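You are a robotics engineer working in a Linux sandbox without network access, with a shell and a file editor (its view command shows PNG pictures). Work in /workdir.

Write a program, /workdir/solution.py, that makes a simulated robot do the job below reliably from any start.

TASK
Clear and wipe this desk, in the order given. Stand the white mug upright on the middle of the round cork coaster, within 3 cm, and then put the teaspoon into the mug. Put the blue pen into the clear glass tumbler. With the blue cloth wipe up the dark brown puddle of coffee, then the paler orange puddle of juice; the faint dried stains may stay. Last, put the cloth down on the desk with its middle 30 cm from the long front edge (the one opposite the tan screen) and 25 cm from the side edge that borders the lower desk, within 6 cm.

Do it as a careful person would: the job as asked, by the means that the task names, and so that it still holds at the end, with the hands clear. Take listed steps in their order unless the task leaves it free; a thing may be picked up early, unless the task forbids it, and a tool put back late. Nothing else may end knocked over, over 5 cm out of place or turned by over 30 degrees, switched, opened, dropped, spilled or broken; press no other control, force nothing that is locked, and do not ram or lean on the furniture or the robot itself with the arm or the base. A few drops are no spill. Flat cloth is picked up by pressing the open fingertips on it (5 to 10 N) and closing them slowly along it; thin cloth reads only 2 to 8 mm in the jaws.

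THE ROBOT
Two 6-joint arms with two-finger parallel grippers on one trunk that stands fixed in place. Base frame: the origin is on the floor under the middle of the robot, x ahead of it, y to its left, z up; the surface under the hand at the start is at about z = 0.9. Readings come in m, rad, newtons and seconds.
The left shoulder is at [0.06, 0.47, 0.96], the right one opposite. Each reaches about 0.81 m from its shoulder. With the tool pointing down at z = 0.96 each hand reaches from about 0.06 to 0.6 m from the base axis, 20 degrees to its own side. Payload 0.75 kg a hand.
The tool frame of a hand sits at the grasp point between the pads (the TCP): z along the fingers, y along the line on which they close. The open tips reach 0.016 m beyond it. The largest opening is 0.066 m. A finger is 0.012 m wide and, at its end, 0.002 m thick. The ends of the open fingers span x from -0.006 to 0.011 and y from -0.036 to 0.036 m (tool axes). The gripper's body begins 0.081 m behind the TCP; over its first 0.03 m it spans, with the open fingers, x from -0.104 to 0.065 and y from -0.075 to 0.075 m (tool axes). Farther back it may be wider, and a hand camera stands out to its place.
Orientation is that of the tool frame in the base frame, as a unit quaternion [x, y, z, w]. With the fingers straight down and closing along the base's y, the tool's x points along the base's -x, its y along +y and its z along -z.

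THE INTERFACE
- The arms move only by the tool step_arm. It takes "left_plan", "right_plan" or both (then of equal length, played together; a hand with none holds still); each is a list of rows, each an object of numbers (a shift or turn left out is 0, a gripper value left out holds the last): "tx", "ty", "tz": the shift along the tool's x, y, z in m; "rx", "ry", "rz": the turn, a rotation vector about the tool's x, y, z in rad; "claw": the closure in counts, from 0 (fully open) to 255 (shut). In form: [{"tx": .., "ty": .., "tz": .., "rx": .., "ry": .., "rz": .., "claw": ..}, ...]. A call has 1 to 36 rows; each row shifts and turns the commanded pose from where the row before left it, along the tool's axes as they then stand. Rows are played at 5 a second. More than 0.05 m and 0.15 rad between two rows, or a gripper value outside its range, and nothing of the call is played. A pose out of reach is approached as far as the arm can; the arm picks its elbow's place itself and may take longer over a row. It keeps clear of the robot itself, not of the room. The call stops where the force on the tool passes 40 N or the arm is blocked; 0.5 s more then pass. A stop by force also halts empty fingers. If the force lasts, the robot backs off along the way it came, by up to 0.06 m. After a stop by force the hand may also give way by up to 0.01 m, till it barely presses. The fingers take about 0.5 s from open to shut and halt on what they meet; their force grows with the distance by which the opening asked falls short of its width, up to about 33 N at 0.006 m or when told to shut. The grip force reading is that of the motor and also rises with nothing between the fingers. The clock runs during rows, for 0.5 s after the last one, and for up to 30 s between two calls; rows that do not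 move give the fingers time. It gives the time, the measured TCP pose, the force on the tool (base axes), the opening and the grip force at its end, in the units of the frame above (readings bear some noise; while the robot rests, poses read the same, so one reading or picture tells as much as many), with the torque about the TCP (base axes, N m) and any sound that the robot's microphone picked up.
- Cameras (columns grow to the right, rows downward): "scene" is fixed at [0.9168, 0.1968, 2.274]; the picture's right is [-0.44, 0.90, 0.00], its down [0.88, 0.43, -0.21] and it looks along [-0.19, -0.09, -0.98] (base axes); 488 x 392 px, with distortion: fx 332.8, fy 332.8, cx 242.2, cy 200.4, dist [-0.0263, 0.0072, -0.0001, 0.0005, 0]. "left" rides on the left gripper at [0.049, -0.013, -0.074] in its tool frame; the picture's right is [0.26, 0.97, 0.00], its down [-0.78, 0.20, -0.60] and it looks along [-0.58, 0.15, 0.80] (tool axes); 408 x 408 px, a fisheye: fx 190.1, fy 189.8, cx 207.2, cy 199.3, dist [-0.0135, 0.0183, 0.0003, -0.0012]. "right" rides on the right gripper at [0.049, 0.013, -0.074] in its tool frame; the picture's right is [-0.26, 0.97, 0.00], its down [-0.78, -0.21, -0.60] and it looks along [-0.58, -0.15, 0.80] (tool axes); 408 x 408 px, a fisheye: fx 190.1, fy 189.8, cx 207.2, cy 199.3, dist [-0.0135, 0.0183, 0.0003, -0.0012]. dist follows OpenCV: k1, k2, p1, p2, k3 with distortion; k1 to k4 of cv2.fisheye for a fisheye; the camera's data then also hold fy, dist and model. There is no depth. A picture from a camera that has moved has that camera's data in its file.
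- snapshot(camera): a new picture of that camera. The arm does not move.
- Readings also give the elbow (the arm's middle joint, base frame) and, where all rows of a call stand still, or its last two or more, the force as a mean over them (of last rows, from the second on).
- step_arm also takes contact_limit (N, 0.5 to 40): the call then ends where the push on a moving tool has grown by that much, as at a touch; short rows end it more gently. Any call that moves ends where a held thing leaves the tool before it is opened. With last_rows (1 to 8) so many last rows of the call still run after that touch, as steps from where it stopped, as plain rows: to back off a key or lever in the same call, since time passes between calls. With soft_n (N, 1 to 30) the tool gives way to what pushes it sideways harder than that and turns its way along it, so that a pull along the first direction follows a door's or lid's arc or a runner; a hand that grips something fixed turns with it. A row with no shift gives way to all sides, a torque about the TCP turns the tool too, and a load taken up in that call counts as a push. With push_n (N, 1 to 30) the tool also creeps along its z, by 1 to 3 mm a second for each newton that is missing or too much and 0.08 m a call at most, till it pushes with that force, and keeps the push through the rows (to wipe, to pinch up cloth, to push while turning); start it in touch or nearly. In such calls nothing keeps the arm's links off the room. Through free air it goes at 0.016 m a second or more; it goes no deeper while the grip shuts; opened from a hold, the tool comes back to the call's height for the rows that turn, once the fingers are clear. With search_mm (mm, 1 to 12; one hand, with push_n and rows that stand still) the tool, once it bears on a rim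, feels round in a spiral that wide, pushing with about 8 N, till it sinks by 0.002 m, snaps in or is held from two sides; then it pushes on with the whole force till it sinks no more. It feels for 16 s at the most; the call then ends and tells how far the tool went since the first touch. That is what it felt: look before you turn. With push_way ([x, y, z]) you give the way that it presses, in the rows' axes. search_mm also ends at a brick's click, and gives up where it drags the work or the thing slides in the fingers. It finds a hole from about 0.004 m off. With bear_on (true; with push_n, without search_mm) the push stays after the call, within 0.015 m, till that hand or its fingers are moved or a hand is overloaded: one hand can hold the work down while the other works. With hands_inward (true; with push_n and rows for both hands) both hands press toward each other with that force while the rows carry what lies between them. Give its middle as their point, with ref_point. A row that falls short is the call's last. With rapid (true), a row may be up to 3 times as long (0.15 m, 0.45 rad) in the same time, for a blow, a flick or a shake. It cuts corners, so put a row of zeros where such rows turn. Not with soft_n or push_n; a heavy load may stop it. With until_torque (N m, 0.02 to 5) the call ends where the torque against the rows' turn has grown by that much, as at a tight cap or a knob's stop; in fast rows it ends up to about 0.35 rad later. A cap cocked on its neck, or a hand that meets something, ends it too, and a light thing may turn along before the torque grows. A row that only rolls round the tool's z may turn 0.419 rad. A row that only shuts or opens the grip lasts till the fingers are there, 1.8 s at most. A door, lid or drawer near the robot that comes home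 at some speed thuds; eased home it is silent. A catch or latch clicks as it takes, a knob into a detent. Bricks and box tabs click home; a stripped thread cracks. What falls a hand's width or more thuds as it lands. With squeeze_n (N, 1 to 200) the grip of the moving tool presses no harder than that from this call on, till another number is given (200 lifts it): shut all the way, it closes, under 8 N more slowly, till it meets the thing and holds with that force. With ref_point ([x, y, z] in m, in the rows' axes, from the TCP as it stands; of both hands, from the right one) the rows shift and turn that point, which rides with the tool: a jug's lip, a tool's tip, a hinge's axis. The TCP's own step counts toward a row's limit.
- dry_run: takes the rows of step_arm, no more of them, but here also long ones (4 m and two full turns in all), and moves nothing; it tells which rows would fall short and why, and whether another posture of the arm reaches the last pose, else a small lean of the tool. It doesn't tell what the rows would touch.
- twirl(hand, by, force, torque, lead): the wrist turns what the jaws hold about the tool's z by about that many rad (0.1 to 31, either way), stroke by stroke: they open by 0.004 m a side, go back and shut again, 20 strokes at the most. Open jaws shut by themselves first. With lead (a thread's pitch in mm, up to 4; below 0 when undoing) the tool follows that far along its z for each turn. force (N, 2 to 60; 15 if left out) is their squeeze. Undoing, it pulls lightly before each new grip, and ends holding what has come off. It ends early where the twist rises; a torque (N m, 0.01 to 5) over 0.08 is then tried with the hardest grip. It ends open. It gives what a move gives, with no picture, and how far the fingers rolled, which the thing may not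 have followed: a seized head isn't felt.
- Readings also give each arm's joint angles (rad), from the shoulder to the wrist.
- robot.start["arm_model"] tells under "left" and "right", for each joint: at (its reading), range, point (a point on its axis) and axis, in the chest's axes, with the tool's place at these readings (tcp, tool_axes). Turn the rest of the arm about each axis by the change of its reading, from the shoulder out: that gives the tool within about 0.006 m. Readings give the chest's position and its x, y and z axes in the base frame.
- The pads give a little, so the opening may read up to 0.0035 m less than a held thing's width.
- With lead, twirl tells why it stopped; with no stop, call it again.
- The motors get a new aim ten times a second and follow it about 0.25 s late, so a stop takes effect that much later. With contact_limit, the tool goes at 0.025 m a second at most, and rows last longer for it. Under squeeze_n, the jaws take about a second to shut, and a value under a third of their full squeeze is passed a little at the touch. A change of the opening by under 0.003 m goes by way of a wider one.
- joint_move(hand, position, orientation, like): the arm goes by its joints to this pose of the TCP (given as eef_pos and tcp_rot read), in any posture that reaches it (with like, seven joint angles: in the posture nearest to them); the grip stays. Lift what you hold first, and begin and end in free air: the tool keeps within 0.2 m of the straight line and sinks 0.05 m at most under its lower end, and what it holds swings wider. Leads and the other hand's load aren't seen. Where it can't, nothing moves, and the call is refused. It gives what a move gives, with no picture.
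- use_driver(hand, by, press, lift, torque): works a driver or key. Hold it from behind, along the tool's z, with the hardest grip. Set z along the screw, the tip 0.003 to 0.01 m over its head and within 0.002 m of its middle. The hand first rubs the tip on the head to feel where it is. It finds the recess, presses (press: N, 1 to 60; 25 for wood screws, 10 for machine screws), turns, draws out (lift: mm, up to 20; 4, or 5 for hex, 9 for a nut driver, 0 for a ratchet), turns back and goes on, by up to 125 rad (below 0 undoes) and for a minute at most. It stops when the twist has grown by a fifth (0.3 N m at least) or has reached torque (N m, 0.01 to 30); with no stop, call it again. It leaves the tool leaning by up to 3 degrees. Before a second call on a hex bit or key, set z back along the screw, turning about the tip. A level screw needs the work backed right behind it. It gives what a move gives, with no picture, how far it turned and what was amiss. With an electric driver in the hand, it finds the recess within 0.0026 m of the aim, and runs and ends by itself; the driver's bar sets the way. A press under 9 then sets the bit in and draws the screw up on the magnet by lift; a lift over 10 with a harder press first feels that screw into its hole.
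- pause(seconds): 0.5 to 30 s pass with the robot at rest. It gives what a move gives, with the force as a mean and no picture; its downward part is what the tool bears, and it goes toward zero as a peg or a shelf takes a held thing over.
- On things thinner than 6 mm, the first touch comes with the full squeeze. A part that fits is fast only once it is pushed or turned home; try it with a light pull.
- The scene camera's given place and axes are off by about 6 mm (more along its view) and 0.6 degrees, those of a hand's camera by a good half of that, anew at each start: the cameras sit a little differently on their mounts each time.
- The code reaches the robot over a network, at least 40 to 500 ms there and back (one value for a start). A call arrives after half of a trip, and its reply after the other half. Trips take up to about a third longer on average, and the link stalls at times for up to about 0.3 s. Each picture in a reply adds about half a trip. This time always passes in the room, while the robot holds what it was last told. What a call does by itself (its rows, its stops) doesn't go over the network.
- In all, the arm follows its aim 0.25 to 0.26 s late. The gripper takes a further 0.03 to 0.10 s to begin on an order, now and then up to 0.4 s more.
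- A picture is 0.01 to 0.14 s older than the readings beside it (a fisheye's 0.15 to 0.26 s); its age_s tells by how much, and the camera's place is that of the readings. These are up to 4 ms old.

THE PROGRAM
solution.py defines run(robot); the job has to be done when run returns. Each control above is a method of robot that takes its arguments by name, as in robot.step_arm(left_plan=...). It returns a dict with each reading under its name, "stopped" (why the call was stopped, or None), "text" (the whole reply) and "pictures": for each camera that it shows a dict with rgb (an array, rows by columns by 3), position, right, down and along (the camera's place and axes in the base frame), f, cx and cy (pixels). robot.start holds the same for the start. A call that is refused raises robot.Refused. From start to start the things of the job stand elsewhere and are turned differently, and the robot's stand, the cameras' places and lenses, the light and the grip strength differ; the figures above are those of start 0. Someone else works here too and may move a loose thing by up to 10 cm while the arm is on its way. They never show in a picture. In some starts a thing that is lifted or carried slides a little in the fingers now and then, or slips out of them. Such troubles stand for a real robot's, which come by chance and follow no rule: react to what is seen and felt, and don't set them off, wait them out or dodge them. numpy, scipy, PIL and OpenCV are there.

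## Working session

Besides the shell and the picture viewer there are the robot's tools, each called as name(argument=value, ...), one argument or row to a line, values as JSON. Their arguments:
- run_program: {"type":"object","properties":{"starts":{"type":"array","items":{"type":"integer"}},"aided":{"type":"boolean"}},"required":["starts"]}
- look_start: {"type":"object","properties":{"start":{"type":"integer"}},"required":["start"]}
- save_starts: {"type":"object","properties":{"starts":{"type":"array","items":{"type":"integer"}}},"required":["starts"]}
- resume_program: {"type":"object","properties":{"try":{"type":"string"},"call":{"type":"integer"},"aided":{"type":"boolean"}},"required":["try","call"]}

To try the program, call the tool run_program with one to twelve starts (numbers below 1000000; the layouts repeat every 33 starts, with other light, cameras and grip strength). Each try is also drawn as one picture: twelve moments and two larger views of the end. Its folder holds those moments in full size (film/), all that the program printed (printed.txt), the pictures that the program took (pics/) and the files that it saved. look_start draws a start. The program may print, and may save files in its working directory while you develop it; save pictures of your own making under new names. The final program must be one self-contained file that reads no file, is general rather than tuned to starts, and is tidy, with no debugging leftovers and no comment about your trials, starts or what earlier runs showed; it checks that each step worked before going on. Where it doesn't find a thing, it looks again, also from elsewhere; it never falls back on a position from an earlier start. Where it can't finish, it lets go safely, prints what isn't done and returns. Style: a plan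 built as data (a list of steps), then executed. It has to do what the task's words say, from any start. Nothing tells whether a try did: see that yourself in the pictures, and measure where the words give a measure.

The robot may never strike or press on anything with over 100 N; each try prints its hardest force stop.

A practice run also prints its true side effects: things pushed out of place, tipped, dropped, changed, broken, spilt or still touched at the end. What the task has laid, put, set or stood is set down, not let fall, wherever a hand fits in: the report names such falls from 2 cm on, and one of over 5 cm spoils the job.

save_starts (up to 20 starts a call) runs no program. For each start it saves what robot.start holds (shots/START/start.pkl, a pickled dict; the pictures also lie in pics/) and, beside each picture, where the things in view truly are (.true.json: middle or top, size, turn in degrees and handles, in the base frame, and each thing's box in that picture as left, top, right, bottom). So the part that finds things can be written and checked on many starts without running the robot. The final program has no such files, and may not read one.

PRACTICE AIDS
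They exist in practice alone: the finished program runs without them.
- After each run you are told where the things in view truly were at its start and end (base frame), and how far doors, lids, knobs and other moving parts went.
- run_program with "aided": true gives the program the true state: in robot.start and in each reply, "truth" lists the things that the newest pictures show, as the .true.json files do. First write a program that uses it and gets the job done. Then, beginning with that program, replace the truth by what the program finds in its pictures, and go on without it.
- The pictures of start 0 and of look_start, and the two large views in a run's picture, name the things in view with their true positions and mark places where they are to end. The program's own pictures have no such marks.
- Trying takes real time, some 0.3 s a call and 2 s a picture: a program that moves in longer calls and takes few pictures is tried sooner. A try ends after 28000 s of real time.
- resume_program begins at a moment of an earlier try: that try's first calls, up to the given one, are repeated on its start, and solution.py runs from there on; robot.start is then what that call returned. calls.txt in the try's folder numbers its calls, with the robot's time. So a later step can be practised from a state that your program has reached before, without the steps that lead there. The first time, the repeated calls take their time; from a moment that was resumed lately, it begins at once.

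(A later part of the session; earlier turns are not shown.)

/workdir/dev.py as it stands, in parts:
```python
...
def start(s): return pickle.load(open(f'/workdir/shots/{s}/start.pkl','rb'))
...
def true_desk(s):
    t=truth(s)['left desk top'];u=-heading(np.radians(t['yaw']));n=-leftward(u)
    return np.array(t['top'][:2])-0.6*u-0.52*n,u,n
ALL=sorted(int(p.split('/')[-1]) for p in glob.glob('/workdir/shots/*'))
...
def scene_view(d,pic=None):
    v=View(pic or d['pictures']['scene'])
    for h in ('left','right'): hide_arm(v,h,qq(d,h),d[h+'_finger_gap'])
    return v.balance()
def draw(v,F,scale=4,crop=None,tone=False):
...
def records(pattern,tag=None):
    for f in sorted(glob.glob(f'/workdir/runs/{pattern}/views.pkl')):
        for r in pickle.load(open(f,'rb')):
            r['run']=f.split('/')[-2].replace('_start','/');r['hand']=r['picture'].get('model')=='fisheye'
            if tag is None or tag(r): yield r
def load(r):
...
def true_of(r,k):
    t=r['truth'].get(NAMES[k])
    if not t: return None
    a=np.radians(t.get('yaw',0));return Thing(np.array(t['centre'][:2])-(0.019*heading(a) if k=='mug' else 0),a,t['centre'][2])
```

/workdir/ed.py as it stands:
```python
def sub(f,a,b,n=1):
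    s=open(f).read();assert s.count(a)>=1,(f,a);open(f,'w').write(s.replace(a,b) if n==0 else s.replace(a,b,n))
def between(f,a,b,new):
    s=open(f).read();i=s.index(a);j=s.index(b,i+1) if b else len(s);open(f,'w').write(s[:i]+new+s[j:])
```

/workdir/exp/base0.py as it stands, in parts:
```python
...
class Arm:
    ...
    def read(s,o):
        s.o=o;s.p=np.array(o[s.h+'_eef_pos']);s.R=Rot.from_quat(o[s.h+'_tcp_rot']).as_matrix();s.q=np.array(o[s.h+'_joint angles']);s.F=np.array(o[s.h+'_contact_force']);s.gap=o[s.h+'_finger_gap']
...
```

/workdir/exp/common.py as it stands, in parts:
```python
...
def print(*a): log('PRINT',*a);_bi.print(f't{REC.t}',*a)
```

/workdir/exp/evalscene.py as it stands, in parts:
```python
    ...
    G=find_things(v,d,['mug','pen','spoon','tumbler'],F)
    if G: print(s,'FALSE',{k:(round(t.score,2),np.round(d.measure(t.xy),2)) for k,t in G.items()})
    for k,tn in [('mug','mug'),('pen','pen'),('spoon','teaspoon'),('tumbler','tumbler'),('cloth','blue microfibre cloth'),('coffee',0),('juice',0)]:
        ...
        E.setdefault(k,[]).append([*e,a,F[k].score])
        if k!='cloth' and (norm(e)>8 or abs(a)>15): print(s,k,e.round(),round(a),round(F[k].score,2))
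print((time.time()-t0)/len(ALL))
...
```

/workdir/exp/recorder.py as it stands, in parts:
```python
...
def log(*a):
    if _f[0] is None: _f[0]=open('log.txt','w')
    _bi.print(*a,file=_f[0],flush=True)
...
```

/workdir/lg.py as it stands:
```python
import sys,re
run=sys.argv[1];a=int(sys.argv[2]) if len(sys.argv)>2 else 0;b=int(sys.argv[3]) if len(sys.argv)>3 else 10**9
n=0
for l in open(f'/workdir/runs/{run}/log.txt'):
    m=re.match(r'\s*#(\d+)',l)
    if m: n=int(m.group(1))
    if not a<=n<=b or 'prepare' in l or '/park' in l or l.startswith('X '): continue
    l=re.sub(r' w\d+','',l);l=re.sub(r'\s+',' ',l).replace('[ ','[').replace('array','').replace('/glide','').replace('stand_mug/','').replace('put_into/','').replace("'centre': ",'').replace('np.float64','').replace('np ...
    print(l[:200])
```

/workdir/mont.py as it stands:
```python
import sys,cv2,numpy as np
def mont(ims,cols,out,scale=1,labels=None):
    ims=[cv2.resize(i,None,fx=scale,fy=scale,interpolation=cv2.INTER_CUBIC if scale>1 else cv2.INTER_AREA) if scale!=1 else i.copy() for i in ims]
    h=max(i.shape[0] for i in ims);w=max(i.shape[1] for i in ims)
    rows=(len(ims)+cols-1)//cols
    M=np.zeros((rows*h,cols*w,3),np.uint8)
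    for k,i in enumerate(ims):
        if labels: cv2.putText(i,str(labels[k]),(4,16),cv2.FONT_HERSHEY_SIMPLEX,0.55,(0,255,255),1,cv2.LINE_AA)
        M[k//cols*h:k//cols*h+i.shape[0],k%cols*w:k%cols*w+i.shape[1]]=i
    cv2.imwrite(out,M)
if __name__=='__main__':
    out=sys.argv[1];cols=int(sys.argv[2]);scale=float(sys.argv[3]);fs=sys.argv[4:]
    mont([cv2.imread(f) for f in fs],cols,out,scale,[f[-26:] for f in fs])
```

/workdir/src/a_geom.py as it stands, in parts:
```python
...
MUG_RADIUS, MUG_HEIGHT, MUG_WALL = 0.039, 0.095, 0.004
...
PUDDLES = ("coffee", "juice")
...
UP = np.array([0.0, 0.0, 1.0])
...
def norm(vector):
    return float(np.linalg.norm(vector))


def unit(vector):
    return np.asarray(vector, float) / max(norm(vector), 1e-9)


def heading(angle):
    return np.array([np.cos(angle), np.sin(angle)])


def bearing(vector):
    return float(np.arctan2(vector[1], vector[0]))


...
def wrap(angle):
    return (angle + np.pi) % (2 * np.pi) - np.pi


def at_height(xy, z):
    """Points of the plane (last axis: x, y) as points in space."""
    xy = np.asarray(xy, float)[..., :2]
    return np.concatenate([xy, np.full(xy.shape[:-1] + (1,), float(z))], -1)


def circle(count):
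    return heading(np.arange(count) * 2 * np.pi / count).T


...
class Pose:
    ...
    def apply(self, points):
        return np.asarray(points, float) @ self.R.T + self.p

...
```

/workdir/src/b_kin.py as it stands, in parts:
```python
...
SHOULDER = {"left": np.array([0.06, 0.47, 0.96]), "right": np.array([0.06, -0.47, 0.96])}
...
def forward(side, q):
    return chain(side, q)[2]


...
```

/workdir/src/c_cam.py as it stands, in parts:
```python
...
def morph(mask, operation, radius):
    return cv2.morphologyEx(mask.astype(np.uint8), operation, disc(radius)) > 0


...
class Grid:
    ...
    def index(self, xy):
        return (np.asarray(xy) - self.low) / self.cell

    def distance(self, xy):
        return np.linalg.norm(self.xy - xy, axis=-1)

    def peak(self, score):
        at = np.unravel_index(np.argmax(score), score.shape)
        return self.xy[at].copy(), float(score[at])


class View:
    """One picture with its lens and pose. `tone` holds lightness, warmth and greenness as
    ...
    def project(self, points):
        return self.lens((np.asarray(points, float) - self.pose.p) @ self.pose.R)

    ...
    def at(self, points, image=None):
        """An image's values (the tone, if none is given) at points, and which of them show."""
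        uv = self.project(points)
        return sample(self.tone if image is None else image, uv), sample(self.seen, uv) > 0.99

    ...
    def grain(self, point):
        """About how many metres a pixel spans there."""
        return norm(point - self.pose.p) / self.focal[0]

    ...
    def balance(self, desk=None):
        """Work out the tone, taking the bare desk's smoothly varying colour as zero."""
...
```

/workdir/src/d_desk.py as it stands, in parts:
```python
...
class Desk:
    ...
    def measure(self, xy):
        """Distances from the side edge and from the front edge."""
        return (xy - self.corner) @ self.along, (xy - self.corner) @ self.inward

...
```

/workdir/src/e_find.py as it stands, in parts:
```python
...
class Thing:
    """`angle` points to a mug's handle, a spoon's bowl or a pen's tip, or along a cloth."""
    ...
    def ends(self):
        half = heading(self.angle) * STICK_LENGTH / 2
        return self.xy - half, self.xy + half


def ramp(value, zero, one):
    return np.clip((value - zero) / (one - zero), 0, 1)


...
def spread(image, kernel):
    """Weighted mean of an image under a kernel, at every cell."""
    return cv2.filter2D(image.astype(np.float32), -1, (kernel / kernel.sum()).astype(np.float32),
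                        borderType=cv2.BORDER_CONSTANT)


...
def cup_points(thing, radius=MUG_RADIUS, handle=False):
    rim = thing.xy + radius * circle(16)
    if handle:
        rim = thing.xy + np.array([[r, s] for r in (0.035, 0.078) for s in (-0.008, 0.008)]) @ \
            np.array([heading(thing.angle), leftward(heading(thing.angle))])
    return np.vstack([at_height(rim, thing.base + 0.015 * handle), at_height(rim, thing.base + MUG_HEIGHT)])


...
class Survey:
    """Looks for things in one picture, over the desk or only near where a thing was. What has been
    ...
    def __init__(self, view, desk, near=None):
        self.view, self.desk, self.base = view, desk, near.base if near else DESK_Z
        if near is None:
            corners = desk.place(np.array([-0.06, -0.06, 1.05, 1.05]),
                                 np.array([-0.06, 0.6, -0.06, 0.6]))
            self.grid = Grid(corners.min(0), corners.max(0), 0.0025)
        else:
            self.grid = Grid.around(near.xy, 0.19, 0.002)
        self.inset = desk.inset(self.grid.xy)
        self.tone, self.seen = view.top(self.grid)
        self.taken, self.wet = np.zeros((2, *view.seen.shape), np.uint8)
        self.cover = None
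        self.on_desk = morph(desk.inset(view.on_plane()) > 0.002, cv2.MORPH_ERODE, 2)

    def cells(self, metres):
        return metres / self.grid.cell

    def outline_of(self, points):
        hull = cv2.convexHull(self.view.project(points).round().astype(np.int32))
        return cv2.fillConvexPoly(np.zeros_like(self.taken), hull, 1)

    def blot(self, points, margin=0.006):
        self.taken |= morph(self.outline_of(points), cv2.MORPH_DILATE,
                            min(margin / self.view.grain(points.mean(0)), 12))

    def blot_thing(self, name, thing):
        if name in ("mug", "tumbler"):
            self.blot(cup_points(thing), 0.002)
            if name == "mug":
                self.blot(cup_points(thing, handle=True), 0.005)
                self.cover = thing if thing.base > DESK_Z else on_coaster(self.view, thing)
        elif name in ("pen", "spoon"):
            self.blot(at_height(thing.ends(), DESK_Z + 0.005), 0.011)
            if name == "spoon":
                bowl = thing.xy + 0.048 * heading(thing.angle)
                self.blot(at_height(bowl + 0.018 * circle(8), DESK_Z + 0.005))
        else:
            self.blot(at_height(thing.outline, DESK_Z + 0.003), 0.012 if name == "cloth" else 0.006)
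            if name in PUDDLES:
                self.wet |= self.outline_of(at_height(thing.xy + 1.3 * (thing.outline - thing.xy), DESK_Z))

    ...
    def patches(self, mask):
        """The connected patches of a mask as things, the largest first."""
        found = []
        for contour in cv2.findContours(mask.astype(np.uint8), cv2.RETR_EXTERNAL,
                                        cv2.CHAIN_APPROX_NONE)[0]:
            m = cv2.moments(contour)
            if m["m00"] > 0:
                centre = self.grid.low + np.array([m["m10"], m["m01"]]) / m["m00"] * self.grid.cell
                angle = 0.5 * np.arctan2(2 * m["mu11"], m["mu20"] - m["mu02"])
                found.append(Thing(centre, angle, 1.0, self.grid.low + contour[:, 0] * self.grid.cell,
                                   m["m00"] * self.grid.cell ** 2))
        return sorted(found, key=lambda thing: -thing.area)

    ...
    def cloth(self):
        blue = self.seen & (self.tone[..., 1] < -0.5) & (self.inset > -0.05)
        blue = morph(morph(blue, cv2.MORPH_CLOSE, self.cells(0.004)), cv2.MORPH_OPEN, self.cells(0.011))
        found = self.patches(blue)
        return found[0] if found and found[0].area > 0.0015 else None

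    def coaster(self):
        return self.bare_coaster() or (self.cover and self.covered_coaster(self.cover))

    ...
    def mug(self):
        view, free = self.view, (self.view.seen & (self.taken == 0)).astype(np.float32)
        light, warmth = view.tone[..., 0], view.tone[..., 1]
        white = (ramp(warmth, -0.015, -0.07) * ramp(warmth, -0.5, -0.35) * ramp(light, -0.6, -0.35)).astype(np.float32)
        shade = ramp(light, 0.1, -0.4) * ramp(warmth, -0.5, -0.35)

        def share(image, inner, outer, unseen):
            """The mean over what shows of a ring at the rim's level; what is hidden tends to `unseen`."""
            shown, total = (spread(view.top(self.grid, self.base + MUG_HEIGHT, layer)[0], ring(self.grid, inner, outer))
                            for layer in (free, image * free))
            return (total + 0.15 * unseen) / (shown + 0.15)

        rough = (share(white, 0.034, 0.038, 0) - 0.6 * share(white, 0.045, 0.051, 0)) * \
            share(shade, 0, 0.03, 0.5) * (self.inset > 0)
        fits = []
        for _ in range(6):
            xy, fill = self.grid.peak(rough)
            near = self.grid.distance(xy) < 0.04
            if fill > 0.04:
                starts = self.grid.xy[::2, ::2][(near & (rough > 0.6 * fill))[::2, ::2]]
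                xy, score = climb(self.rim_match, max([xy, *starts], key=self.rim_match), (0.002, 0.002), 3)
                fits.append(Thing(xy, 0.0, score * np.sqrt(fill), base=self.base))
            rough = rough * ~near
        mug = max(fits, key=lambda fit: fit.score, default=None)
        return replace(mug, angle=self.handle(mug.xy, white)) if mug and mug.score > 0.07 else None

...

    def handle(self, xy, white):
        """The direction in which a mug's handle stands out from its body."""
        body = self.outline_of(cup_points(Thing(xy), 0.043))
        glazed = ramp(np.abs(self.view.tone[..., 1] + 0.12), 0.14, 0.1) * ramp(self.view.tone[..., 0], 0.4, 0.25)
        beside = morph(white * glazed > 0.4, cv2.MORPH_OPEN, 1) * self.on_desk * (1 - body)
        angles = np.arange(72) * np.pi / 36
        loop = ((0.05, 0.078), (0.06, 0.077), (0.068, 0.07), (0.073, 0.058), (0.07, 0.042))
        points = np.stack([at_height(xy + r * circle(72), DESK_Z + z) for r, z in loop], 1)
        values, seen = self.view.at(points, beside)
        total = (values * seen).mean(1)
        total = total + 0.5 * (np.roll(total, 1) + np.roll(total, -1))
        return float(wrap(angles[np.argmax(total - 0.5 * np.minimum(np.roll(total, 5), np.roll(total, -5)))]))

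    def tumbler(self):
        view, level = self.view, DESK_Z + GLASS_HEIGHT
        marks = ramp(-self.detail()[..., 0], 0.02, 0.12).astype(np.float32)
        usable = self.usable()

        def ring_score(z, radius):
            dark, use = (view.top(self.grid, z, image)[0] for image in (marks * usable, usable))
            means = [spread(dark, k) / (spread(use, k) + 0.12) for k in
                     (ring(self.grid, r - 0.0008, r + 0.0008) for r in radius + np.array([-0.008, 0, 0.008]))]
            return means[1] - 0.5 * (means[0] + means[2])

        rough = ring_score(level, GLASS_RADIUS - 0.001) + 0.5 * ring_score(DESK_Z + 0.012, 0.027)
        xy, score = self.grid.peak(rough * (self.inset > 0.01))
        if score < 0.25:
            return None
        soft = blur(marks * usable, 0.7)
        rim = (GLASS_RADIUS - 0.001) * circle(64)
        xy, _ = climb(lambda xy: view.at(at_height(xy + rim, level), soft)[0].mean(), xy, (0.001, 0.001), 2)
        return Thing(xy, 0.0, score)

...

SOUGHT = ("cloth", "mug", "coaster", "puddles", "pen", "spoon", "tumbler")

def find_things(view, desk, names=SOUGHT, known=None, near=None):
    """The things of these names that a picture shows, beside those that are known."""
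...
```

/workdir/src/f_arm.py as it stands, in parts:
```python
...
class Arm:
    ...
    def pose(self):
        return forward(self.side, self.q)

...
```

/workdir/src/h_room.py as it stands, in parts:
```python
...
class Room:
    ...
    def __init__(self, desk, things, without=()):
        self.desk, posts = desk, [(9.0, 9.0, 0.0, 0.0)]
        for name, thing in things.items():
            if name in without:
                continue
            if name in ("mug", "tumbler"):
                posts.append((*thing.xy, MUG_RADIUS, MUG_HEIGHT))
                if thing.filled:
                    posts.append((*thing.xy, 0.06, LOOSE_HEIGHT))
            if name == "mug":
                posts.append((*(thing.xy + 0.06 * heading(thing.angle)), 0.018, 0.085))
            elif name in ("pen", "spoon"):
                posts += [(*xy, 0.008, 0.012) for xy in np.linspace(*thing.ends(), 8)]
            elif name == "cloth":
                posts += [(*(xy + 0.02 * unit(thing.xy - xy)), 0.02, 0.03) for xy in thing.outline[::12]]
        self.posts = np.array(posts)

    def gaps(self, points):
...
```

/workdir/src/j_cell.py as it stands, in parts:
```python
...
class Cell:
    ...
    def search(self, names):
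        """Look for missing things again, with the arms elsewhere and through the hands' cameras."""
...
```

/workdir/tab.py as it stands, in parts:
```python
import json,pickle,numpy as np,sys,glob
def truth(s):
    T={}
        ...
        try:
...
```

```bash
cd /workdir && cat > exp/cachemug.py <<'E'
exec(open('/workdir/dev.py').read())
out=[]
def add(lab,v,D,T,f):
    if f is None or norm(f.xy-T.xy)>0.02: return
    for a in('rgb','colour','rays','pixels'): setattr(v,a,None)
    c=v.project(at_height(f.xy,0.96)).astype(int)
    v.tone=v.tone.astype(np.float16)
    out.append((lab,vars(v)|{'pose':(v.pose.p,v.pose.R)},vars(D),vars(f),T.angle))
for s in ALL:
    D=start(s);v=View(D['pictures']['scene']).balance();c,u,n=true_desk(s);T=truth(s)
    d=Desk(c,u);co=Survey(v,d).coaster();off=co.xy-T['coaster']['centre'][:2];d=Desk(c+off,u)
    v=scene_view(D).balance(d);t=T['mug'];a=np.radians(t['yaw']);T=Thing(np.array(t['centre'][:2])-0.019*heading(a)+off,a)
    add(f's{s}',v,d,T,find_things(v,d,['mug'],None,T).get('mug'))
seen=set()
for r in records('01[35]*',lambda r:r['desk'] and r['load']!='mug' and ('survey' in r['tag'] and 'prepare' not in r['tag'] or 'stand_mug/reach' in r['tag'] and r['hand'])):
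    T=true_of(r,'mug');key=(r['run'],r['hand'],len(r['in_cups']),T.score)
    if T.score>0.96 or key in seen: continue
    seen.add(key);v,D,F=load(r)
    if T.score>0.951: T.base=0.906
    add(f"{r['run']} {r['call']}{'h' if r['hand'] else ''}",v,D,T,find_things(v,D,['mug'],None,T).get('mug'))
pickle.dump(out,open('/tmp/mugs.pkl','wb'));print(len(out))
E
cat > exp/evalhandle.py <<'E'
exec(open('/workdir/dev.py').read())
bad=[];E=[]
for lab,d,D,f,a in pickle.load(open('/tmp/mugs.pkl','rb')):
    v=View.__new__(View);v.__dict__=d;v.pose=Pose(*d['pose']);v.tone=v.tone.astype(np.float32);f=Thing(**f)
    s=Survey.__new__(Survey);s.view=v;s.taken=np.zeros(v.seen.shape,np.uint8);s.base=f.base
    f.angle=s.handle(f.xy);e=np.degrees(wrap(f.angle-a));E.append(abs(e))
    if abs(e)>20:
        im=draw(v,{'mug':f},1 if v.fisheye else 4,None if v.fisheye else (at_height(f.xy,0.96),32),True)
        bad.append((cv2.resize(im,(256,256)),f'{lab} {e:.0f}'))
print(len(E),np.percentile(E,[50,90]),[b[1] for b in bad])
if bad: mont([b[0] for b in bad[:14]],7,'v/a.png',1,[b[1] for b in bad[:14]])
E
python exp/cachemug.py; python - <<'E'
from ed import *
f='/workdir/src/e_find.py'
between(f,'    def handle(self','    def tumbler','''    def handle(self, xy):
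        """The direction in which a mug's handle stands out: a pale strip with duller ground on
        both sides, or else hidden behind the body."""
        view, loop = self.view, np.array([[0.05, 0.079], [0.057, 0.079], [0.064, 0.075], [0.07, 0.066], [0.073, 0.055]])
        flat = xy + circle(72)[:, None] * loop[:, :1]
        points = at_height(flat, self.base) + loop[:, 1:] * UP
        across = np.cross(at_height(circle(72), 0), unit(points.mean((0, 1)) - view.pose.p))
        across *= (0.009 + view.grain(points[0, 0])) / np.linalg.norm(across, axis=1, keepdims=True)
        tone, seen = view.at(points + np.array([0, 1, -1])[:, None, None, None] * across[:, None])
        pale = np.clip(tone[..., 0], -0.25, 0.3) - 3 * np.clip(tone[..., 1], -0.12, 0.02)
        strip = np.clip(pale[0] - 0.75 * pale[1:].max(0) - 0.25 * pale[1:].min(0), -0.1, 0.35)
        behind = (view.at(points, self.outline_of(cup_points(Thing(xy, base=self.base))))[0] > 0.5) & \\
            (circle(72) @ unit(view.pose.p[:2] - xy) < -0.3)[:, None]
        total = np.where(behind | ~seen.all(0), 0.05, strip * ramp(tone[0, ..., 1], -0.35, -0.25)).mean(1)
        return float(wrap(np.argmax(total + 0.5 * (np.roll(total, 1) + np.roll(total, -1))) * np.pi / 36))

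''')
sub(f,'self.handle(mug.xy, white)','self.handle(mug.xy)')
E
python exp/evalhandle.py
```

```text
163
163 [ 2. 10.] ['013/10 35h 45', '013/2 35h 150', '013/2 55h -98', '013/2 74h -24', '013/5 35h 120', '013/9 35h -20', '015/35 35h 120', '015/38 35h 45', '015/46 35h 45']
```

View /workdir/v/a.png

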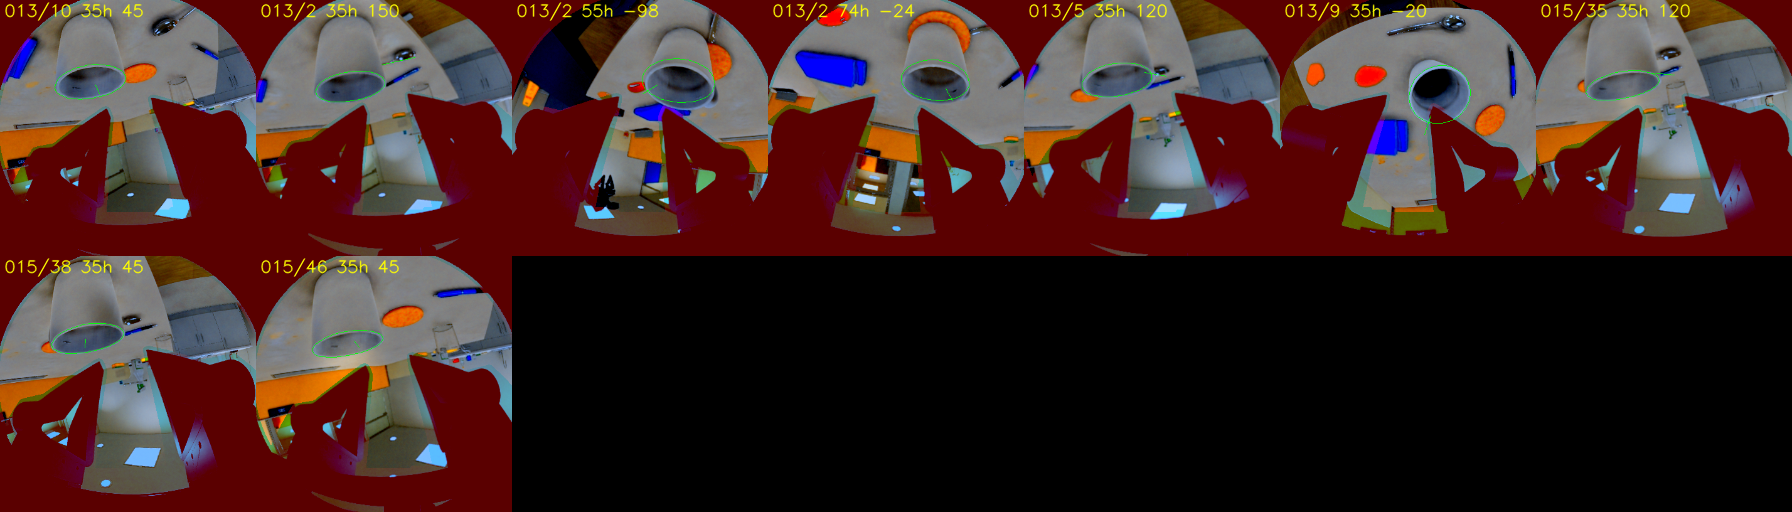

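```bash
cd /workdir && python - <<'E'
from ed import *
f='src/e_find.py'
sub(f,'''        self.cover = None
''','''        self.cover, self.vacant = None, self.inset > 0
''')
sub(f,'''            self.blot(cup_points(thing), 0.002)
''','''            self.blot(cup_points(thing), 0.002)
            self.vacant &= self.grid.distance(thing.xy) > 0.07
''')
sub(f,'''            if name in PUDDLES:
                self.wet''','''            if name == "cloth":
                self.vacant &= ~morph(self.grid.fill(thing.outline), cv2.MORPH_DILATE, self.cells(0.02))
            if name in PUDDLES:
                self.wet''')
sub(f,"share(shade, 0, 0.03, 0.5) * (self.inset > 0)","share(shade, 0, 0.03, 0.5) * self.vacant")
sub(f,"self.grid.peak(rough * (self.inset > 0.01))","self.grid.peak(rough * self.vacant)")
sub(f,"(spread(use, k) + 0.12)","(spread(use, k) + 0.2)")
sub(f,'''        blue = morph(morph(blue, cv2.MORPH_CLOSE, self.cells(0.004)), cv2.MORPH_OPEN, self.cells(0.011))
''','''        blue = morph(blue, cv2.MORPH_CLOSE, self.cells(0.004))
        blue &= morph(blue | ~self.seen, cv2.MORPH_OPEN, self.cells(0.011))
''')
sub(f,'''        """The connected patches of a mask as things, the largest first."""''','''        """The connected patches of a mask, with their bays filled, as things; the largest first."""''')
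sub(f,'''            m = cv2.moments(contour)
''','''            filled = cv2.fillConvexPoly(np.zeros(mask.shape, np.uint8), cv2.convexHull(contour), 1)
            contour = cv2.findContours(filled, cv2.RETR_EXTERNAL, cv2.CHAIN_APPROX_NONE)[0][0]
            m = cv2.moments(contour)
''')
sub('src/c_cam.py','''    def peak(self, score):''','''    def fill(self, outline):
        hull = cv2.convexHull(self.index(outline).round().astype(np.int32))
        return cv2.fillConvexPoly(np.zeros(self.xy.shape[:2], np.uint8), hull, 1) > 0

    def peak(self, score):''')
sub('exp/evalscene.py',"if G: print(s,'FALSE',{k:(round(t.score,2),np.round(d.measure(t.xy),2)) for k,t in G.items()})","for k,t in G.items(): FP.setdefault(k,[]).append((round(float(t.score),2),s))")
sub('exp/evalscene.py',"E={};","E={};FP={};")
sub('exp/evalscene.py',"norm(e)>8","norm(e)>13")
open('exp/evalscene.py','a').write("for k,f in FP.items(): print('FALSE',k,len(f),sorted(f)[::-1][:8])\n")
E
time python exp/evalscene.py
```

```text
4 pen [16.  3.] 0 0.57
25 spoon [-17.   2.] 0 0.53
42 spoon [ 399. -103.] -148 0.53
43 pen [13. -1.] 0 0.67
124 spoon [-13.  -1.] 0 0.58
2.5011959791183473
mug 80 med [ 0.93  0.51 -0.    0.4 ] std [2.56 2.29 2.87 0.12] minscore [0.14 0.17 0.19 0.22]
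pen 80 med [ 2.49  0.96 -0.01  0.59] std [3.88 1.6  0.57 0.11] minscore [0.33 0.36 0.39 0.39]
spoon 80 med [ 0.32 -0.4  -0.01  0.79] std [44.55 11.54 16.52  0.09] minscore [0.49 0.53 0.53 0.58]
tumbler 80 med [-0.24 -0.14  0.    0.72] std [2.04 2.18 0.   0.1 ] minscore [0.41 0.42 0.49 0.51]
cloth 80 med [-1.67 -0.39  0.    1.  ] std [8.43 5.04 0.   0.  ] minscore [1. 1. 1. 1.]
coffee 80 med [189.27 109.43  17.31   0.  ] std [3.5  2.19 2.39 0.  ] minscore [0. 0. 0. 0.]
juice 71 med [59.92 59.46 16.09  0.  ] std [5.07 3.27 3.55 0.  ] minscore [0. 0. 0. 0.]
FALSE mug 15 [(0.14, 2), (0.11, 13), (0.1, 60), (0.1, 54), (0.09, 29), (0.09, 26), (0.08, 59), (0.08, 58)]
FALSE tumbler 11 [(0.37, 10), (0.35, 34), (0.34, 19), (0.32, 98), (0.31, 108), (0.31, 43), (0.3, 11), (0.28, 141)]
FALSE spoon 5 [(0.49, 43), (0.49, 42), (0.42, 108), (0.33, 34), (0.31, 44)]
real	3m20.499s
user	3m7.708s
sys	0m15.385s
```

```bash
cd /workdir && python - <<'E'
from ed import *
sub('src/e_find.py','"pen", "spoon", "tumbler")','"pen", "tumbler", "spoon")')
sub('src/e_find.py','mug.score > 0.07','mug.score > 0.09')
E
cat > exp/touches.py <<'E'
import glob,re,sys
for f in sorted(glob.glob(f'runs/{sys.argv[1]}/log.txt')):
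    o='';plan=''
    for l in open(f):
        if l.startswith('PLAN'): plan=l.split()[1]+' t'+l.split()[6]
        if not l.startswith('  #'): continue
        tag=l.split()[3]
        if '/lower/' in tag:
            m=re.search(r'p \[(.*?)\] err \[(.*?)\] F \[(.*?)\]',l);p=list(map(float,m[1].split()));F=list(map(float,m[3].split()))
            o+=f" {p[2]*1e3-900:.0f}/{m[2].split()[2]}/{F[2]:.0f}"
        elif o: print(f[15:-8],plan,tag.split('/')[1][:4],f'r{((p[0]-.06)**2+(abs(p[1])-.47)**2)**.5:.2f}',o);o=''
E
python exp/touches.py '015_start[34][2369]' | cut -c1-150; (python exp/evalscene.py > /tmp/es.txt 2>&1 &)
```

```text
6 mug t25 let_ r0.57  103/-1/4 91/0/5 90/2/9 90/6/15
6 spoon t40 take r0.58  29/-1/0 20/2/7 18/3/7 17/7/10
6 spoon t40 set_ r0.54  32/2/5 18/0/6 18/3/10
6 spoon t12 take r0.50  28/-2/7 17/-1/10 17/4/17
6 spoon t12 let_ r0.57  138/-4/4 129/0/4 128/2/6 128/6/7
6 pen t38 take r0.64  31/1/-2 19/1/6 17/3/9 17/7/12
6 pen t38 let_ r0.70  138/2/6 125/1/6 124/4/6
9 mug t33 let_ r0.62  99/-5/3 93/1/4 92/5/10
9 spoon t12 take r0.55  32/3/7 16/-1/6 16/3/16 16/7/20
9 spoon t12 let_ r0.64  137/-4/4 126/-3/4 126/0/6 125/4/7
9 pen t12 take r0.56  28/0/5 15/-1/10 14/2/15 14/6/17
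9 pen t12 let_ r0.72  145/2/4 137/6/6 137/10/7
2 mug t0 let_ r0.42  106/3/2 91/0/4 89/2/8 88/5/17
2 spoon t12 take r0.31  30/2/6 17/1/6 15/3/17 16/8/26
2 spoon t12 reco r0.37  28/0/6 15/-1/6 15/3/18 15/7/24
2 spoon t12 take r0.37  27/0/6 17/1/6 15/3/13
2 spoon t12 let_ r0.42  147/-2/5 136/-1/5 133/0/5 129/-1/5 124/-1/5 120/-1/7 121/3/11
2 pen t12 reco r0.23  31/1/7 19/2/7 16/3/14 16/7/30
2 pen t12 reco r0.23  29/0/7 17/-1/10 16/3/22
2 pen t12 reco r0.23  28/-2/7 18/1/8 16/3/21
2 pen t12 reco r0.23  30/1/7 18/1/7 16/3/21 16/7/34
2 pen t12 reco r0.23  29/-1/7 18/1/8 16/3/21 16/7/34
3 mug t49 let_ r0.69  102/-1/5 98/7/10 99/11/6
3 mug t49 let_ r0.68  104/1/4 97/6/5 97/10/9
3 spoon t12 take r0.55  29/-1/6 17/0/9 18/4/17
3 spoon t12 reco r0.55  33/3/7 19/1/7 18/4/14
3 spoon t25 take r0.60  40/10/7 22/4/7 19/4/10 19/8/13
3 spoon t12 take r0.57  34/4/7 18/1/7 18/4/17
3 spoon t12 let_ r0.70  141/-1/4 130/1/5 130/5/6
3 pen t25 take r0.55  29/2/5 15/0/6 14/3/14 14/7/17
3 pen t25 let_ r0.70  144/-1/4 134/1/7 130/1/5 127/2/6 127/6/9
6 mug t56 let_ r0.72  101/-1/-4 101/10/2 101/14/3
6 spoon t25 take r0.58  29/-2/6 18/0/8 18/4/15
6 spoon t25 let_ r0.71  136/-3/4 128/0/4 128/4/7
6 pen t12 take r0.56  29/0/6 19/1/8 18/5/17
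6 pen t12 let_ r0.73  135/0/5 135/12/9 135/16/10
```

```bash
cd /workdir && python lg.py 015_start42 88 112 | grep -v "MAP\|held" | cut -c1-170
```

```text
 #89 t168.7 lower left p [0.369 0.447 0.93 ] err [1 0 2] F [2. 0.3 5.7] gap 0.0405 
 #90 t170.3 lower/touch left p [0.369 0.447 0.917] err [0 0 1] F [1.1 -0.2 6.2] gap 0.0405 
 #91 t171.1 lower/touch left p [0.369 0.448 0.915] err [1 1 3] F [5.7 -0.9 16.6] gap 0.0404 
 #92 t171.9 lower/touch left p [0.369 0.448 0.916] err [1 1 8] F [4. -1.8 26.5] gap 0.0409 
 #93 t174.3 take left grip (0.0, 4) p [0.368 0.446 0.915] gap 0.0 
PRINT While trying to put the teaspoon into the mug: the spoon is not in the hand 
 !! call 94 step_arm stopped in row 1 (left hand): the force on the tool passed its limit at 40 N (the readings are from after the stop); the commanded pose is now the me
PRINT While letting go: the left arm stopped: stopped in row 1 (left hand): the force on the tool passed its limit at 40 N (the readings are from after the stop); the com
 #95 t177.1 come_to_rest/recover/let_go left grip ((0.04), 4) p [0.368 0.446 0.915] gap 0.0405 
 #97 t179.9 come_to_rest/recover/let_go/withdraw left p [0.372 0.44 0.983] err [0 -2 -1] F [1.3 0.4 -8.6] gap 0.0401 
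 #98 t181.9 come_to_rest/recover/let_go/withdraw left p [0.376 0.436 1.042] err [0 -1 -1] F [1.2 0.4 -7.7] gap 0.0401 
 #102 t189.4 search/travel left p [0.37 0.499 1.087] err [-2 1 0] F [0.4 -0.9 6.1] gap 0.0662 
PLAN spoon left cost 0.52 tilt 12 [0.01 0.24 1.76 -0.14 1.31 -0.63] -> [-1.2 0.39 1.65 1.24 1.74 -2.1 ] 
 #106 t197.3 reach_for/travel left p [0.436 0.486 0.985] err [0 -1 -1] F [1.1 -0.6 6. ] gap 0.0402 
 GLANCE hand ['spoon'] {'spoon': (([8, 2]), (0.89), 2.39)} true [6 0] 
 #108 t199.9 lower left p [0.431 0.492 0.928] err [0 1 0] F [2.1 -1.3 5.8] gap 0.0402 
 #109 t201.5 lower/touch left p [0.431 0.492 0.915] err [0 1 -1] F [-0.9 0.6 6.4] gap 0.0402 
 #110 t202.3 lower/touch left p [0.431 0.492 0.915] err [0 1 3] F [6.3 -1.1 17.9] gap 0.0395 
 #111 t203.2 lower/touch left p [0.431 0.493 0.915] err [1 1 7] F [4.4 -0.4 23.8] gap 0.0407 
 !! call 112 step_arm stopped in row 4 (left hand): the force on the tool passed its limit at 40 N (the readings are from after the stop); the commanded pose is now the m
PRINT While trying to put the teaspoon into the mug: the left arm stopped: stopped in row 4 (left hand): the force on the tool passed its limit at 40 N (the readings are 
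```

```bash
cd /workdir && cat > exp/t.py <<'E'
exec(open('/workdir/dev.py').read())
ims=[];labs=[]
for r in records('015*',lambda r:r['load']=='mug' and r['hand']):
    v,D,F=load(r);h=r['grip'][0];P=forward(h,r['arms'][h][0])@Pose(*r['grip'][1:3])
    im=np.ascontiguousarray(v.rgb[...,::-1])
    cv2.polylines(im,[v.project(P.apply(at_height(0.037*circle(40),MUG_HEIGHT))).round().astype(np.int32)],True,(0,255,0),1)
    ims.append(im[:300]);labs.append(f"{r['run']} {r['call']} t{r['truth']['mug']['tilt']}")
print(len(ims));mont(ims[:12],4,'v/a.png',1,labs)
E
python exp/t.py; cat /tmp/es.txt
```

```text
12
```

View /workdir/v/a.png

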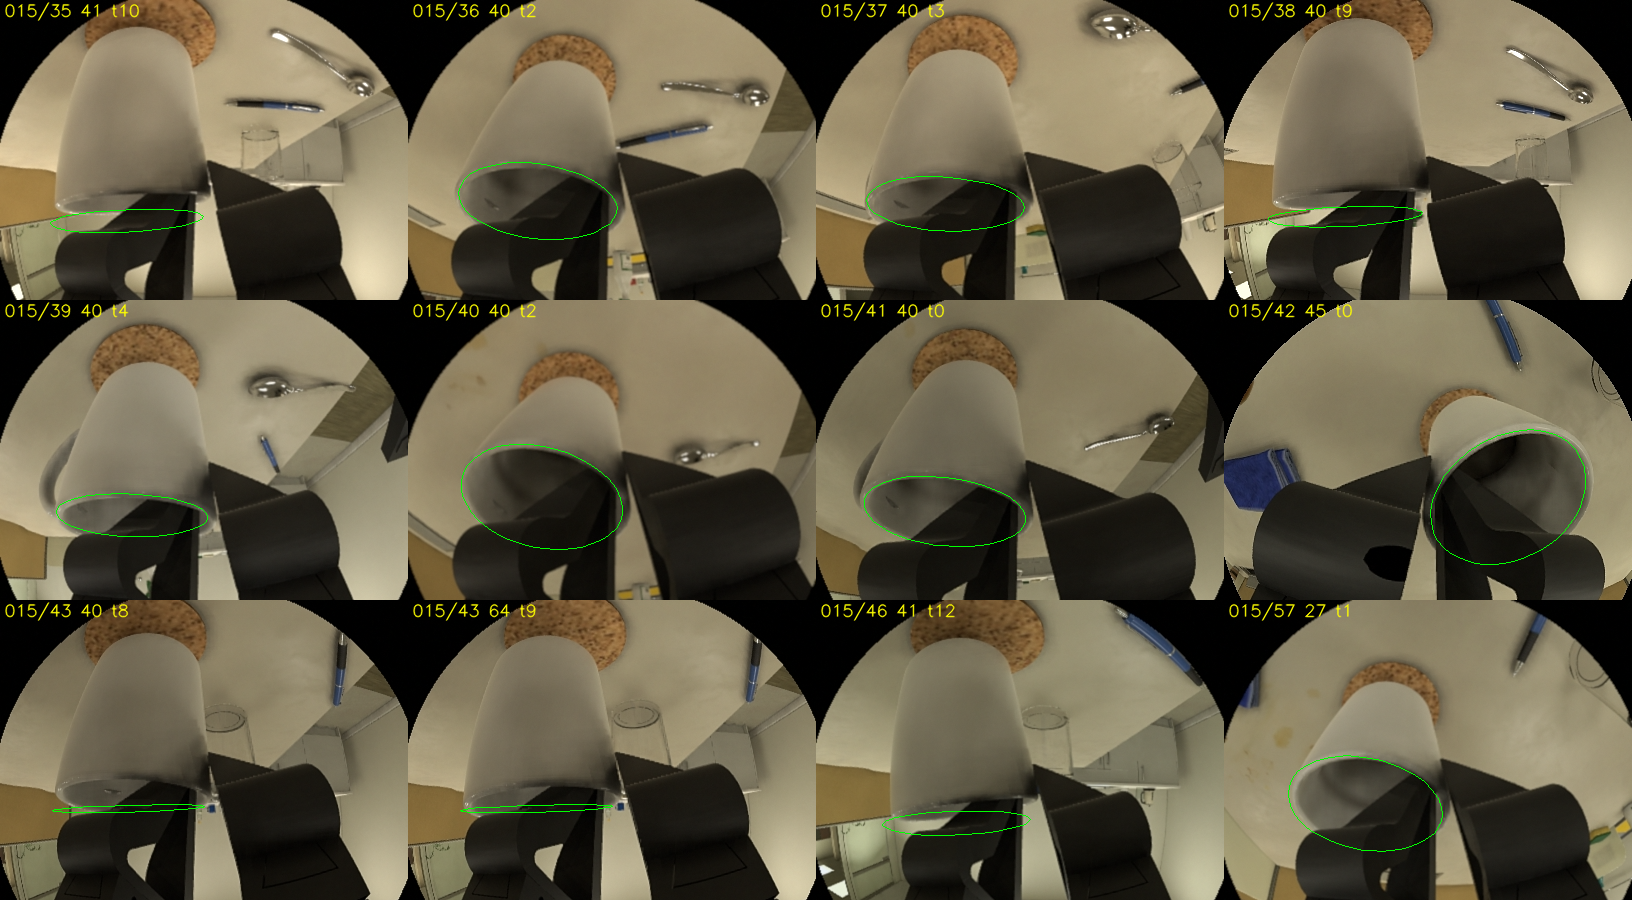

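```bash
cd /workdir && cat /tmp/es.txt; cat > exp/t.py <<'E'
exec(open('/workdir/dev.py').read())
for s in range(33):
    T=truth(s);c,u,n=true_desk(s);D=Desk(c,u);o=''
    for k in('teaspoon','pen','tumbler','coaster'):
        t=T[k];th=Thing(np.array(t['centre'][:2]),np.radians(t['yaw']))
        side=min(SHOULDER,key=lambda h:norm(SHOULDER[h][:2]-th.xy));S=SHOULDER[side][:2]
        if k in('tumbler','coaster'): o+=f' | {k[:3]} {side[0]} {norm(th.xy-S):.2f} f{D.measure(th.xy)[1]:.2f}';continue
        E=th.ends();o+=f" | {k[:3]} {side[0]} {norm(E[0]-S):.2f} {norm(E[1]-S):.2f} skew {np.degrees(wrap(2*(th.angle-bearing(th.xy-S)))/2):4.0f} f{D.measure(E[0])[1]:.2f},{D.measure(E[1])[1]:.2f}"
    print(f'{s:2d}',o)
E
python exp/t.py; cat exp/feas.py
```

```text
 0  | tea l 0.53 0.64 skew  -34 f-0.00,0.11 | pen l 0.57 0.70 skew   -8 f0.03,0.17 | tum l 0.64 f0.08 | coa r 0.66 f0.26
 1  | tea r 0.70 0.56 skew   -8 f0.11,0.10 | pen l 0.74 0.69 skew  -69 f0.21,0.14 | tum l 0.57 f0.03 | coa r 0.58 f0.22
 2  | tea l 0.69 0.56 skew  -23 f0.16,0.02 | pen l 0.60 0.74 skew  -10 f0.04,0.18 | tum l 0.70 f0.10 | coa r 0.74 f0.24
 3  | tea r 0.58 0.59 skew   84 f0.16,0.02 | pen r 0.63 0.66 skew  -79 f0.10,0.24 | tum l 0.73 f0.13 | coa r 0.57 f0.25
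 4  | tea r 0.62 0.59 skew   78 f0.08,0.22 | pen l 0.52 0.65 skew   18 f-0.01,0.12 | tum l 0.64 f0.08 | coa r 0.61 f0.33
 5  | tea l 0.73 0.60 skew  -25 f0.20,0.06 | pen l 0.72 0.59 skew  -21 f0.17,0.03 | tum l 0.65 f0.04 | coa r 0.73 f0.31
 6  | tea l 0.52 0.66 skew   17 f-0.01,0.13 | pen l 0.61 0.55 skew  -64 f0.08,0.00 | tum l 0.74 f0.17 | coa r 0.63 f0.22
 7  | tea r 0.61 0.62 skew  -87 f0.06,0.20 | pen l 0.68 0.65 skew   77 f0.07,0.06 | tum l 0.72 f0.13 | coa r 0.55 f0.30
 8  | tea l 0.64 0.54 skew   41 f0.11,0.00 | pen r 0.71 0.72 skew   88 f0.26,0.12 | tum l 0.63 f0.06 | coa r 0.57 f0.26
 9  | tea l 0.32 0.22 skew  -45 f0.04,0.03 | pen l 0.37 0.23 skew    9 f0.20,0.06 | tum l 0.40 f0.19 | coa l 0.43 f0.26
10  | tea r 0.58 0.58 skew  -89 f-0.02,0.12 | pen l 0.54 0.60 skew  -68 f-0.00,0.07 | tum l 0.71 f0.16 | coa r 0.69 f0.23
11  | tea l 0.63 0.53 skew   45 f0.10,-0.00 | pen l 0.69 0.55 skew  -10 f0.15,0.01 | tum l 0.72 f0.17 | coa r 0.56 f0.20
12  | tea r 0.62 0.64 skew  -83 f0.11,0.25 | pen l 0.70 0.58 skew   32 f0.16,0.05 | tum l 0.70 f0.14 | coa r 0.53 f0.26
13  | tea r 0.61 0.50 skew   41 f0.02,0.13 | pen l 0.66 0.54 skew  -29 f0.13,0.01 | tum l 0.73 f0.18 | coa r 0.71 f0.23
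14  | tea l 0.63 0.61 skew   84 f0.09,0.08 | pen l 0.73 0.59 skew  -15 f0.18,0.03 | tum l 0.69 f0.11 | coa r 0.68 f0.32
15  | tea l 0.62 0.57 skew  -69 f0.09,0.03 | pen l 0.76 0.67 skew  -50 f0.23,0.13 | tum l 0.66 f0.10 | coa r 0.59 f0.32
16  | tea r 0.47 0.61 skew    6 f0.05,0.01 | pen l 0.67 0.53 skew    1 f0.14,-0.00 | tum l 0.66 f0.10 | coa r 0.68 f0.28
17  | tea l 0.71 0.57 skew   -7 f0.18,0.04 | pen l 0.66 0.52 skew  -12 f0.13,-0.01 | tum l 0.66 f0.10 | coa r 0.58 f0.22
18  | tea l 0.55 0.69 skew    6 f0.02,0.16 | pen l 0.72 0.58 skew   18 f0.18,0.05 | tum l 0.70 f0.12 | coa r 0.58 f0.29
19  | tea r 0.60 0.65 skew   70 f0.17,0.03 | pen l 0.59 0.73 skew    6 f0.06,0.20 | tum l 0.72 f0.17 | coa r 0.59 f0.27
20  | tea l 0.53 0.67 skew    4 f-0.00,0.14 | pen l 0.56 0.70 skew   -6 f0.03,0.17 | tum l 0.65 f0.10 | coa r 0.72 f0.27
21  | tea l 0.52 0.66 skew   18 f-0.01,0.12 | pen l 0.58 0.72 skew  -13 f0.03,0.17 | tum l 0.67 f0.05 | coa r 0.72 f0.31
22  | tea l 0.53 0.67 skew    4 f-0.00,0.14 | pen l 0.53 0.65 skew  -30 f-0.01,0.12 | tum l 0.73 f0.19 | coa r 0.62 f0.25
23  | tea l 0.53 0.67 skew    4 f-0.00,0.14 | pen l 0.76 0.62 skew   -5 f0.22,0.08 | tum l 0.63 f0.06 | coa r 0.56 f0.25
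24  | tea r 0.43 0.33 skew   44 f0.03,0.03 | pen r 0.39 0.51 skew  -27 f0.10,0.24 | tum r 0.50 f0.17 | coa r 0.55 f0.31
25  | tea l 0.65 0.51 skew  -12 f0.12,-0.02 | pen l 0.74 0.73 skew   86 f0.17,0.19 | tum l 0.63 f0.05 | coa r 0.68 f0.30
26  | tea r 0.57 0.53 skew  -74 f0.16,0.02 | pen r 0.64 0.61 skew   76 f0.05,0.19 | tum l 0.70 f0.10 | coa r 0.54 f0.26
27  | tea l 0.62 0.62 skew   89 f0.09,0.08 | pen l 0.55 0.69 skew   -4 f0.01,0.15 | tum l 0.63 f0.07 | coa r 0.69 f0.22
28  | tea r 0.66 0.65 skew   85 f0.08,0.22 | pen r 0.71 0.70 skew  -87 f0.26,0.12 | tum l 0.69 f0.12 | coa r 0.53 f0.25
29  | tea l 0.64 0.55 skew   47 f0.11,0.01 | pen l 0.58 0.72 skew   -9 f0.05,0.19 | tum l 0.73 f0.17 | coa r 0.54 f0.28
30  | tea r 0.55 0.56 skew   85 f0.17,0.03 | pen l 0.64 0.68 skew   76 f0.06,0.07 | tum l 0.73 f0.14 | coa r 0.61 f0.28
31  | tea l 0.66 0.54 skew  -26 f0.13,0.01 | pen l 0.71 0.66 skew   68 f0.14,0.12 | tum l 0.60 f0.05 | coa r 0.59 f0.28
32  | tea r 0.62 0.57 skew   68 f0.02,0.16 | pen l 0.58 0.72 skew   -5 f0.05,0.19 | tum l 0.58 f0.03 | coa r 0.50 f0.28
exec(open('/workdir/dev.py').read())
def true_things(s):
    T=truth(s);F={}
    for k,n in (('mug','mug'),('coaster','coaster'),('spoon','teaspoon'),('pen','pen'),('tumbler','tumbler')):
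        a=np.radians(T[n]['yaw']);F[k]=Thing(np.array(T[n]['centre'][:2])-(0.019*heading(a) if k=='mug' else 0),a)
    c=np.array(T['blue microfibre cloth']['corners'])[:,:2]
    F['cloth']=Thing(c.mean(0),0,1,np.vstack([np.linspace(c[i],c[(i+1)%4],40) for i in range(4)]))
    c,u,n=true_desk(s)
    return Desk(c,u,True),F
def desc(g):
    if g is None: return 'NONE'
    z=g.grasp.R[:,2];q=joints_for(g.side,g.grasp);q2=joints_for(g.side,g.delivery[-1])
    return f"{g.side[0]} c{g.cost:.1f} t{np.degrees(np.arccos(-z[2])):.0f} b{np.degrees(np.arctan2(g.held.R[0,0],g.held.R[2,0])):.0f} t2={np.degrees(np.arccos(-g.delivery[-1].R[2,2])):.0f} q5 {q[5]:.1f}>{q2[5]:.1f} q3 {q[3]:.1f}>{q2[3]:.1f}"

def d2(g):
    z=g.grasp.R[:,2];return f"{g.side[0]} c{g.cost:.1f} t{np.degrees(np.arccos(-z[2])):.0f} lean {np.degrees(np.arcsin(g.grasp.R[2,1])):.0f} s{g.held.inverse().p[0]:.3f}"
if __name__=='__main__':
  for s in map(int,sys.argv[1:]) if sys.argv[1:] else range(33):
    D,F=true_things(s);t=time.time();o=f'{s:2d}'
    F['mug']=Thing(F['coaster'].xy,F['mug'].angle-0.2)
    for k,cup in (('spoon','mug'),('pen','tumbler')):
        room=Room(D,F,(k,));o+=f' | {k}'
        for _ in range(3):
            t=time.time()
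            g,direct=plan_stick(room,F[k],F[cup],k=='pen',free_spots(D,F,k))
            if direct: o+=f' {desc(g)} {time.time()-t:.1f}s';break
            L=g.delivery[-1]@g.held;sk=np.degrees(wrap(bearing((g.grasp@g.held).R[:,0])-F[k].angle));F[k]=Thing(L.p[:2],bearing(L.R[:,0]))
            o+=f' RELAY {d2(g)} skew {sk:.0f} to {F[k].xy.round(2)} {np.degrees(F[k].angle):.0f} {time.time()-t:.1f}s ->'
        F[cup].filled=True;F.pop(k)
    print(o,flush=True)
```

```bash
cd /workdir && cat /tmp/es.txt; cat > exp/t.py <<'E'
exec(open('/workdir/dev.py').read())
ims=[];labs=[];seen=set()
for r in records('015_start[34][5-9012]',lambda r:r['in_cups'] and not r['load'] and ('survey' in r['tag'] or r['tag']=='put_into/hand_view')):
    n=list(r['in_cups'])[-1];key=(r['run'],n,r['hand'])
    if key in seen: continue
    seen.add(key);v,D,F=load(r);T=true_of(r,r['in_cups'][n])
    im=draw(v,{},2 if r['hand'] else 4,(at_height(T.xy,0.98),60 if r['hand'] else 26))
    ims.append(cv2.resize(im,(225,225)));labs.append(f"{r['run']} {r['call']}")
print(len(ims));mont(ims[:24],8,'v/a.png',1,labs)
E
python exp/t.py
```

```text
4 pen [16.  3.] 0 0.57
25 spoon [-17.   2.] 0 0.53
42 spoon [-33.  -1.] 7 0.49
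43 pen [13. -1.] 0 0.67
124 spoon [-13.  -1.] 0 0.58
2.638346841931343
mug 80 med [ 0.93  0.51 -0.    0.4 ] std [2.56 2.29 2.87 0.12] minscore [0.14 0.17 0.19 0.22]
pen 80 med [ 2.49  0.96 -0.01  0.59] std [3.88 1.6  0.57 0.11] minscore [0.33 0.36 0.39 0.39]
spoon 80 med [ 0.28 -0.4  -0.01  0.79] std [5.4  1.73 1.44 0.09] minscore [0.49 0.49 0.53 0.58]
tumbler 80 med [-0.24 -0.14  0.    0.72] std [2.05 2.18 0.   0.09] minscore [0.42 0.44 0.49 0.51]
cloth 80 med [-1.67 -0.39  0.    1.  ] std [8.43 5.04 0.   0.  ] minscore [1. 1. 1. 1.]
coffee 80 med [189.27 109.43  17.31   0.  ] std [3.5  2.19 2.39 0.  ] minscore [0. 0. 0. 0.]
juice 71 med [59.92 59.46 16.09  0.  ] std [5.07 3.27 3.55 0.  ] minscore [0. 0. 0. 0.]
FALSE mug 4 [(0.14, 2), (0.11, 13), (0.1, 60), (0.1, 54)]
FALSE tumbler 11 [(0.37, 10), (0.35, 34), (0.34, 19), (0.32, 98), (0.31, 108), (0.31, 43), (0.3, 11), (0.28, 141)]
FALSE spoon 4 [(0.49, 43), (0.42, 108), (0.33, 34), (0.31, 44)]
29
```

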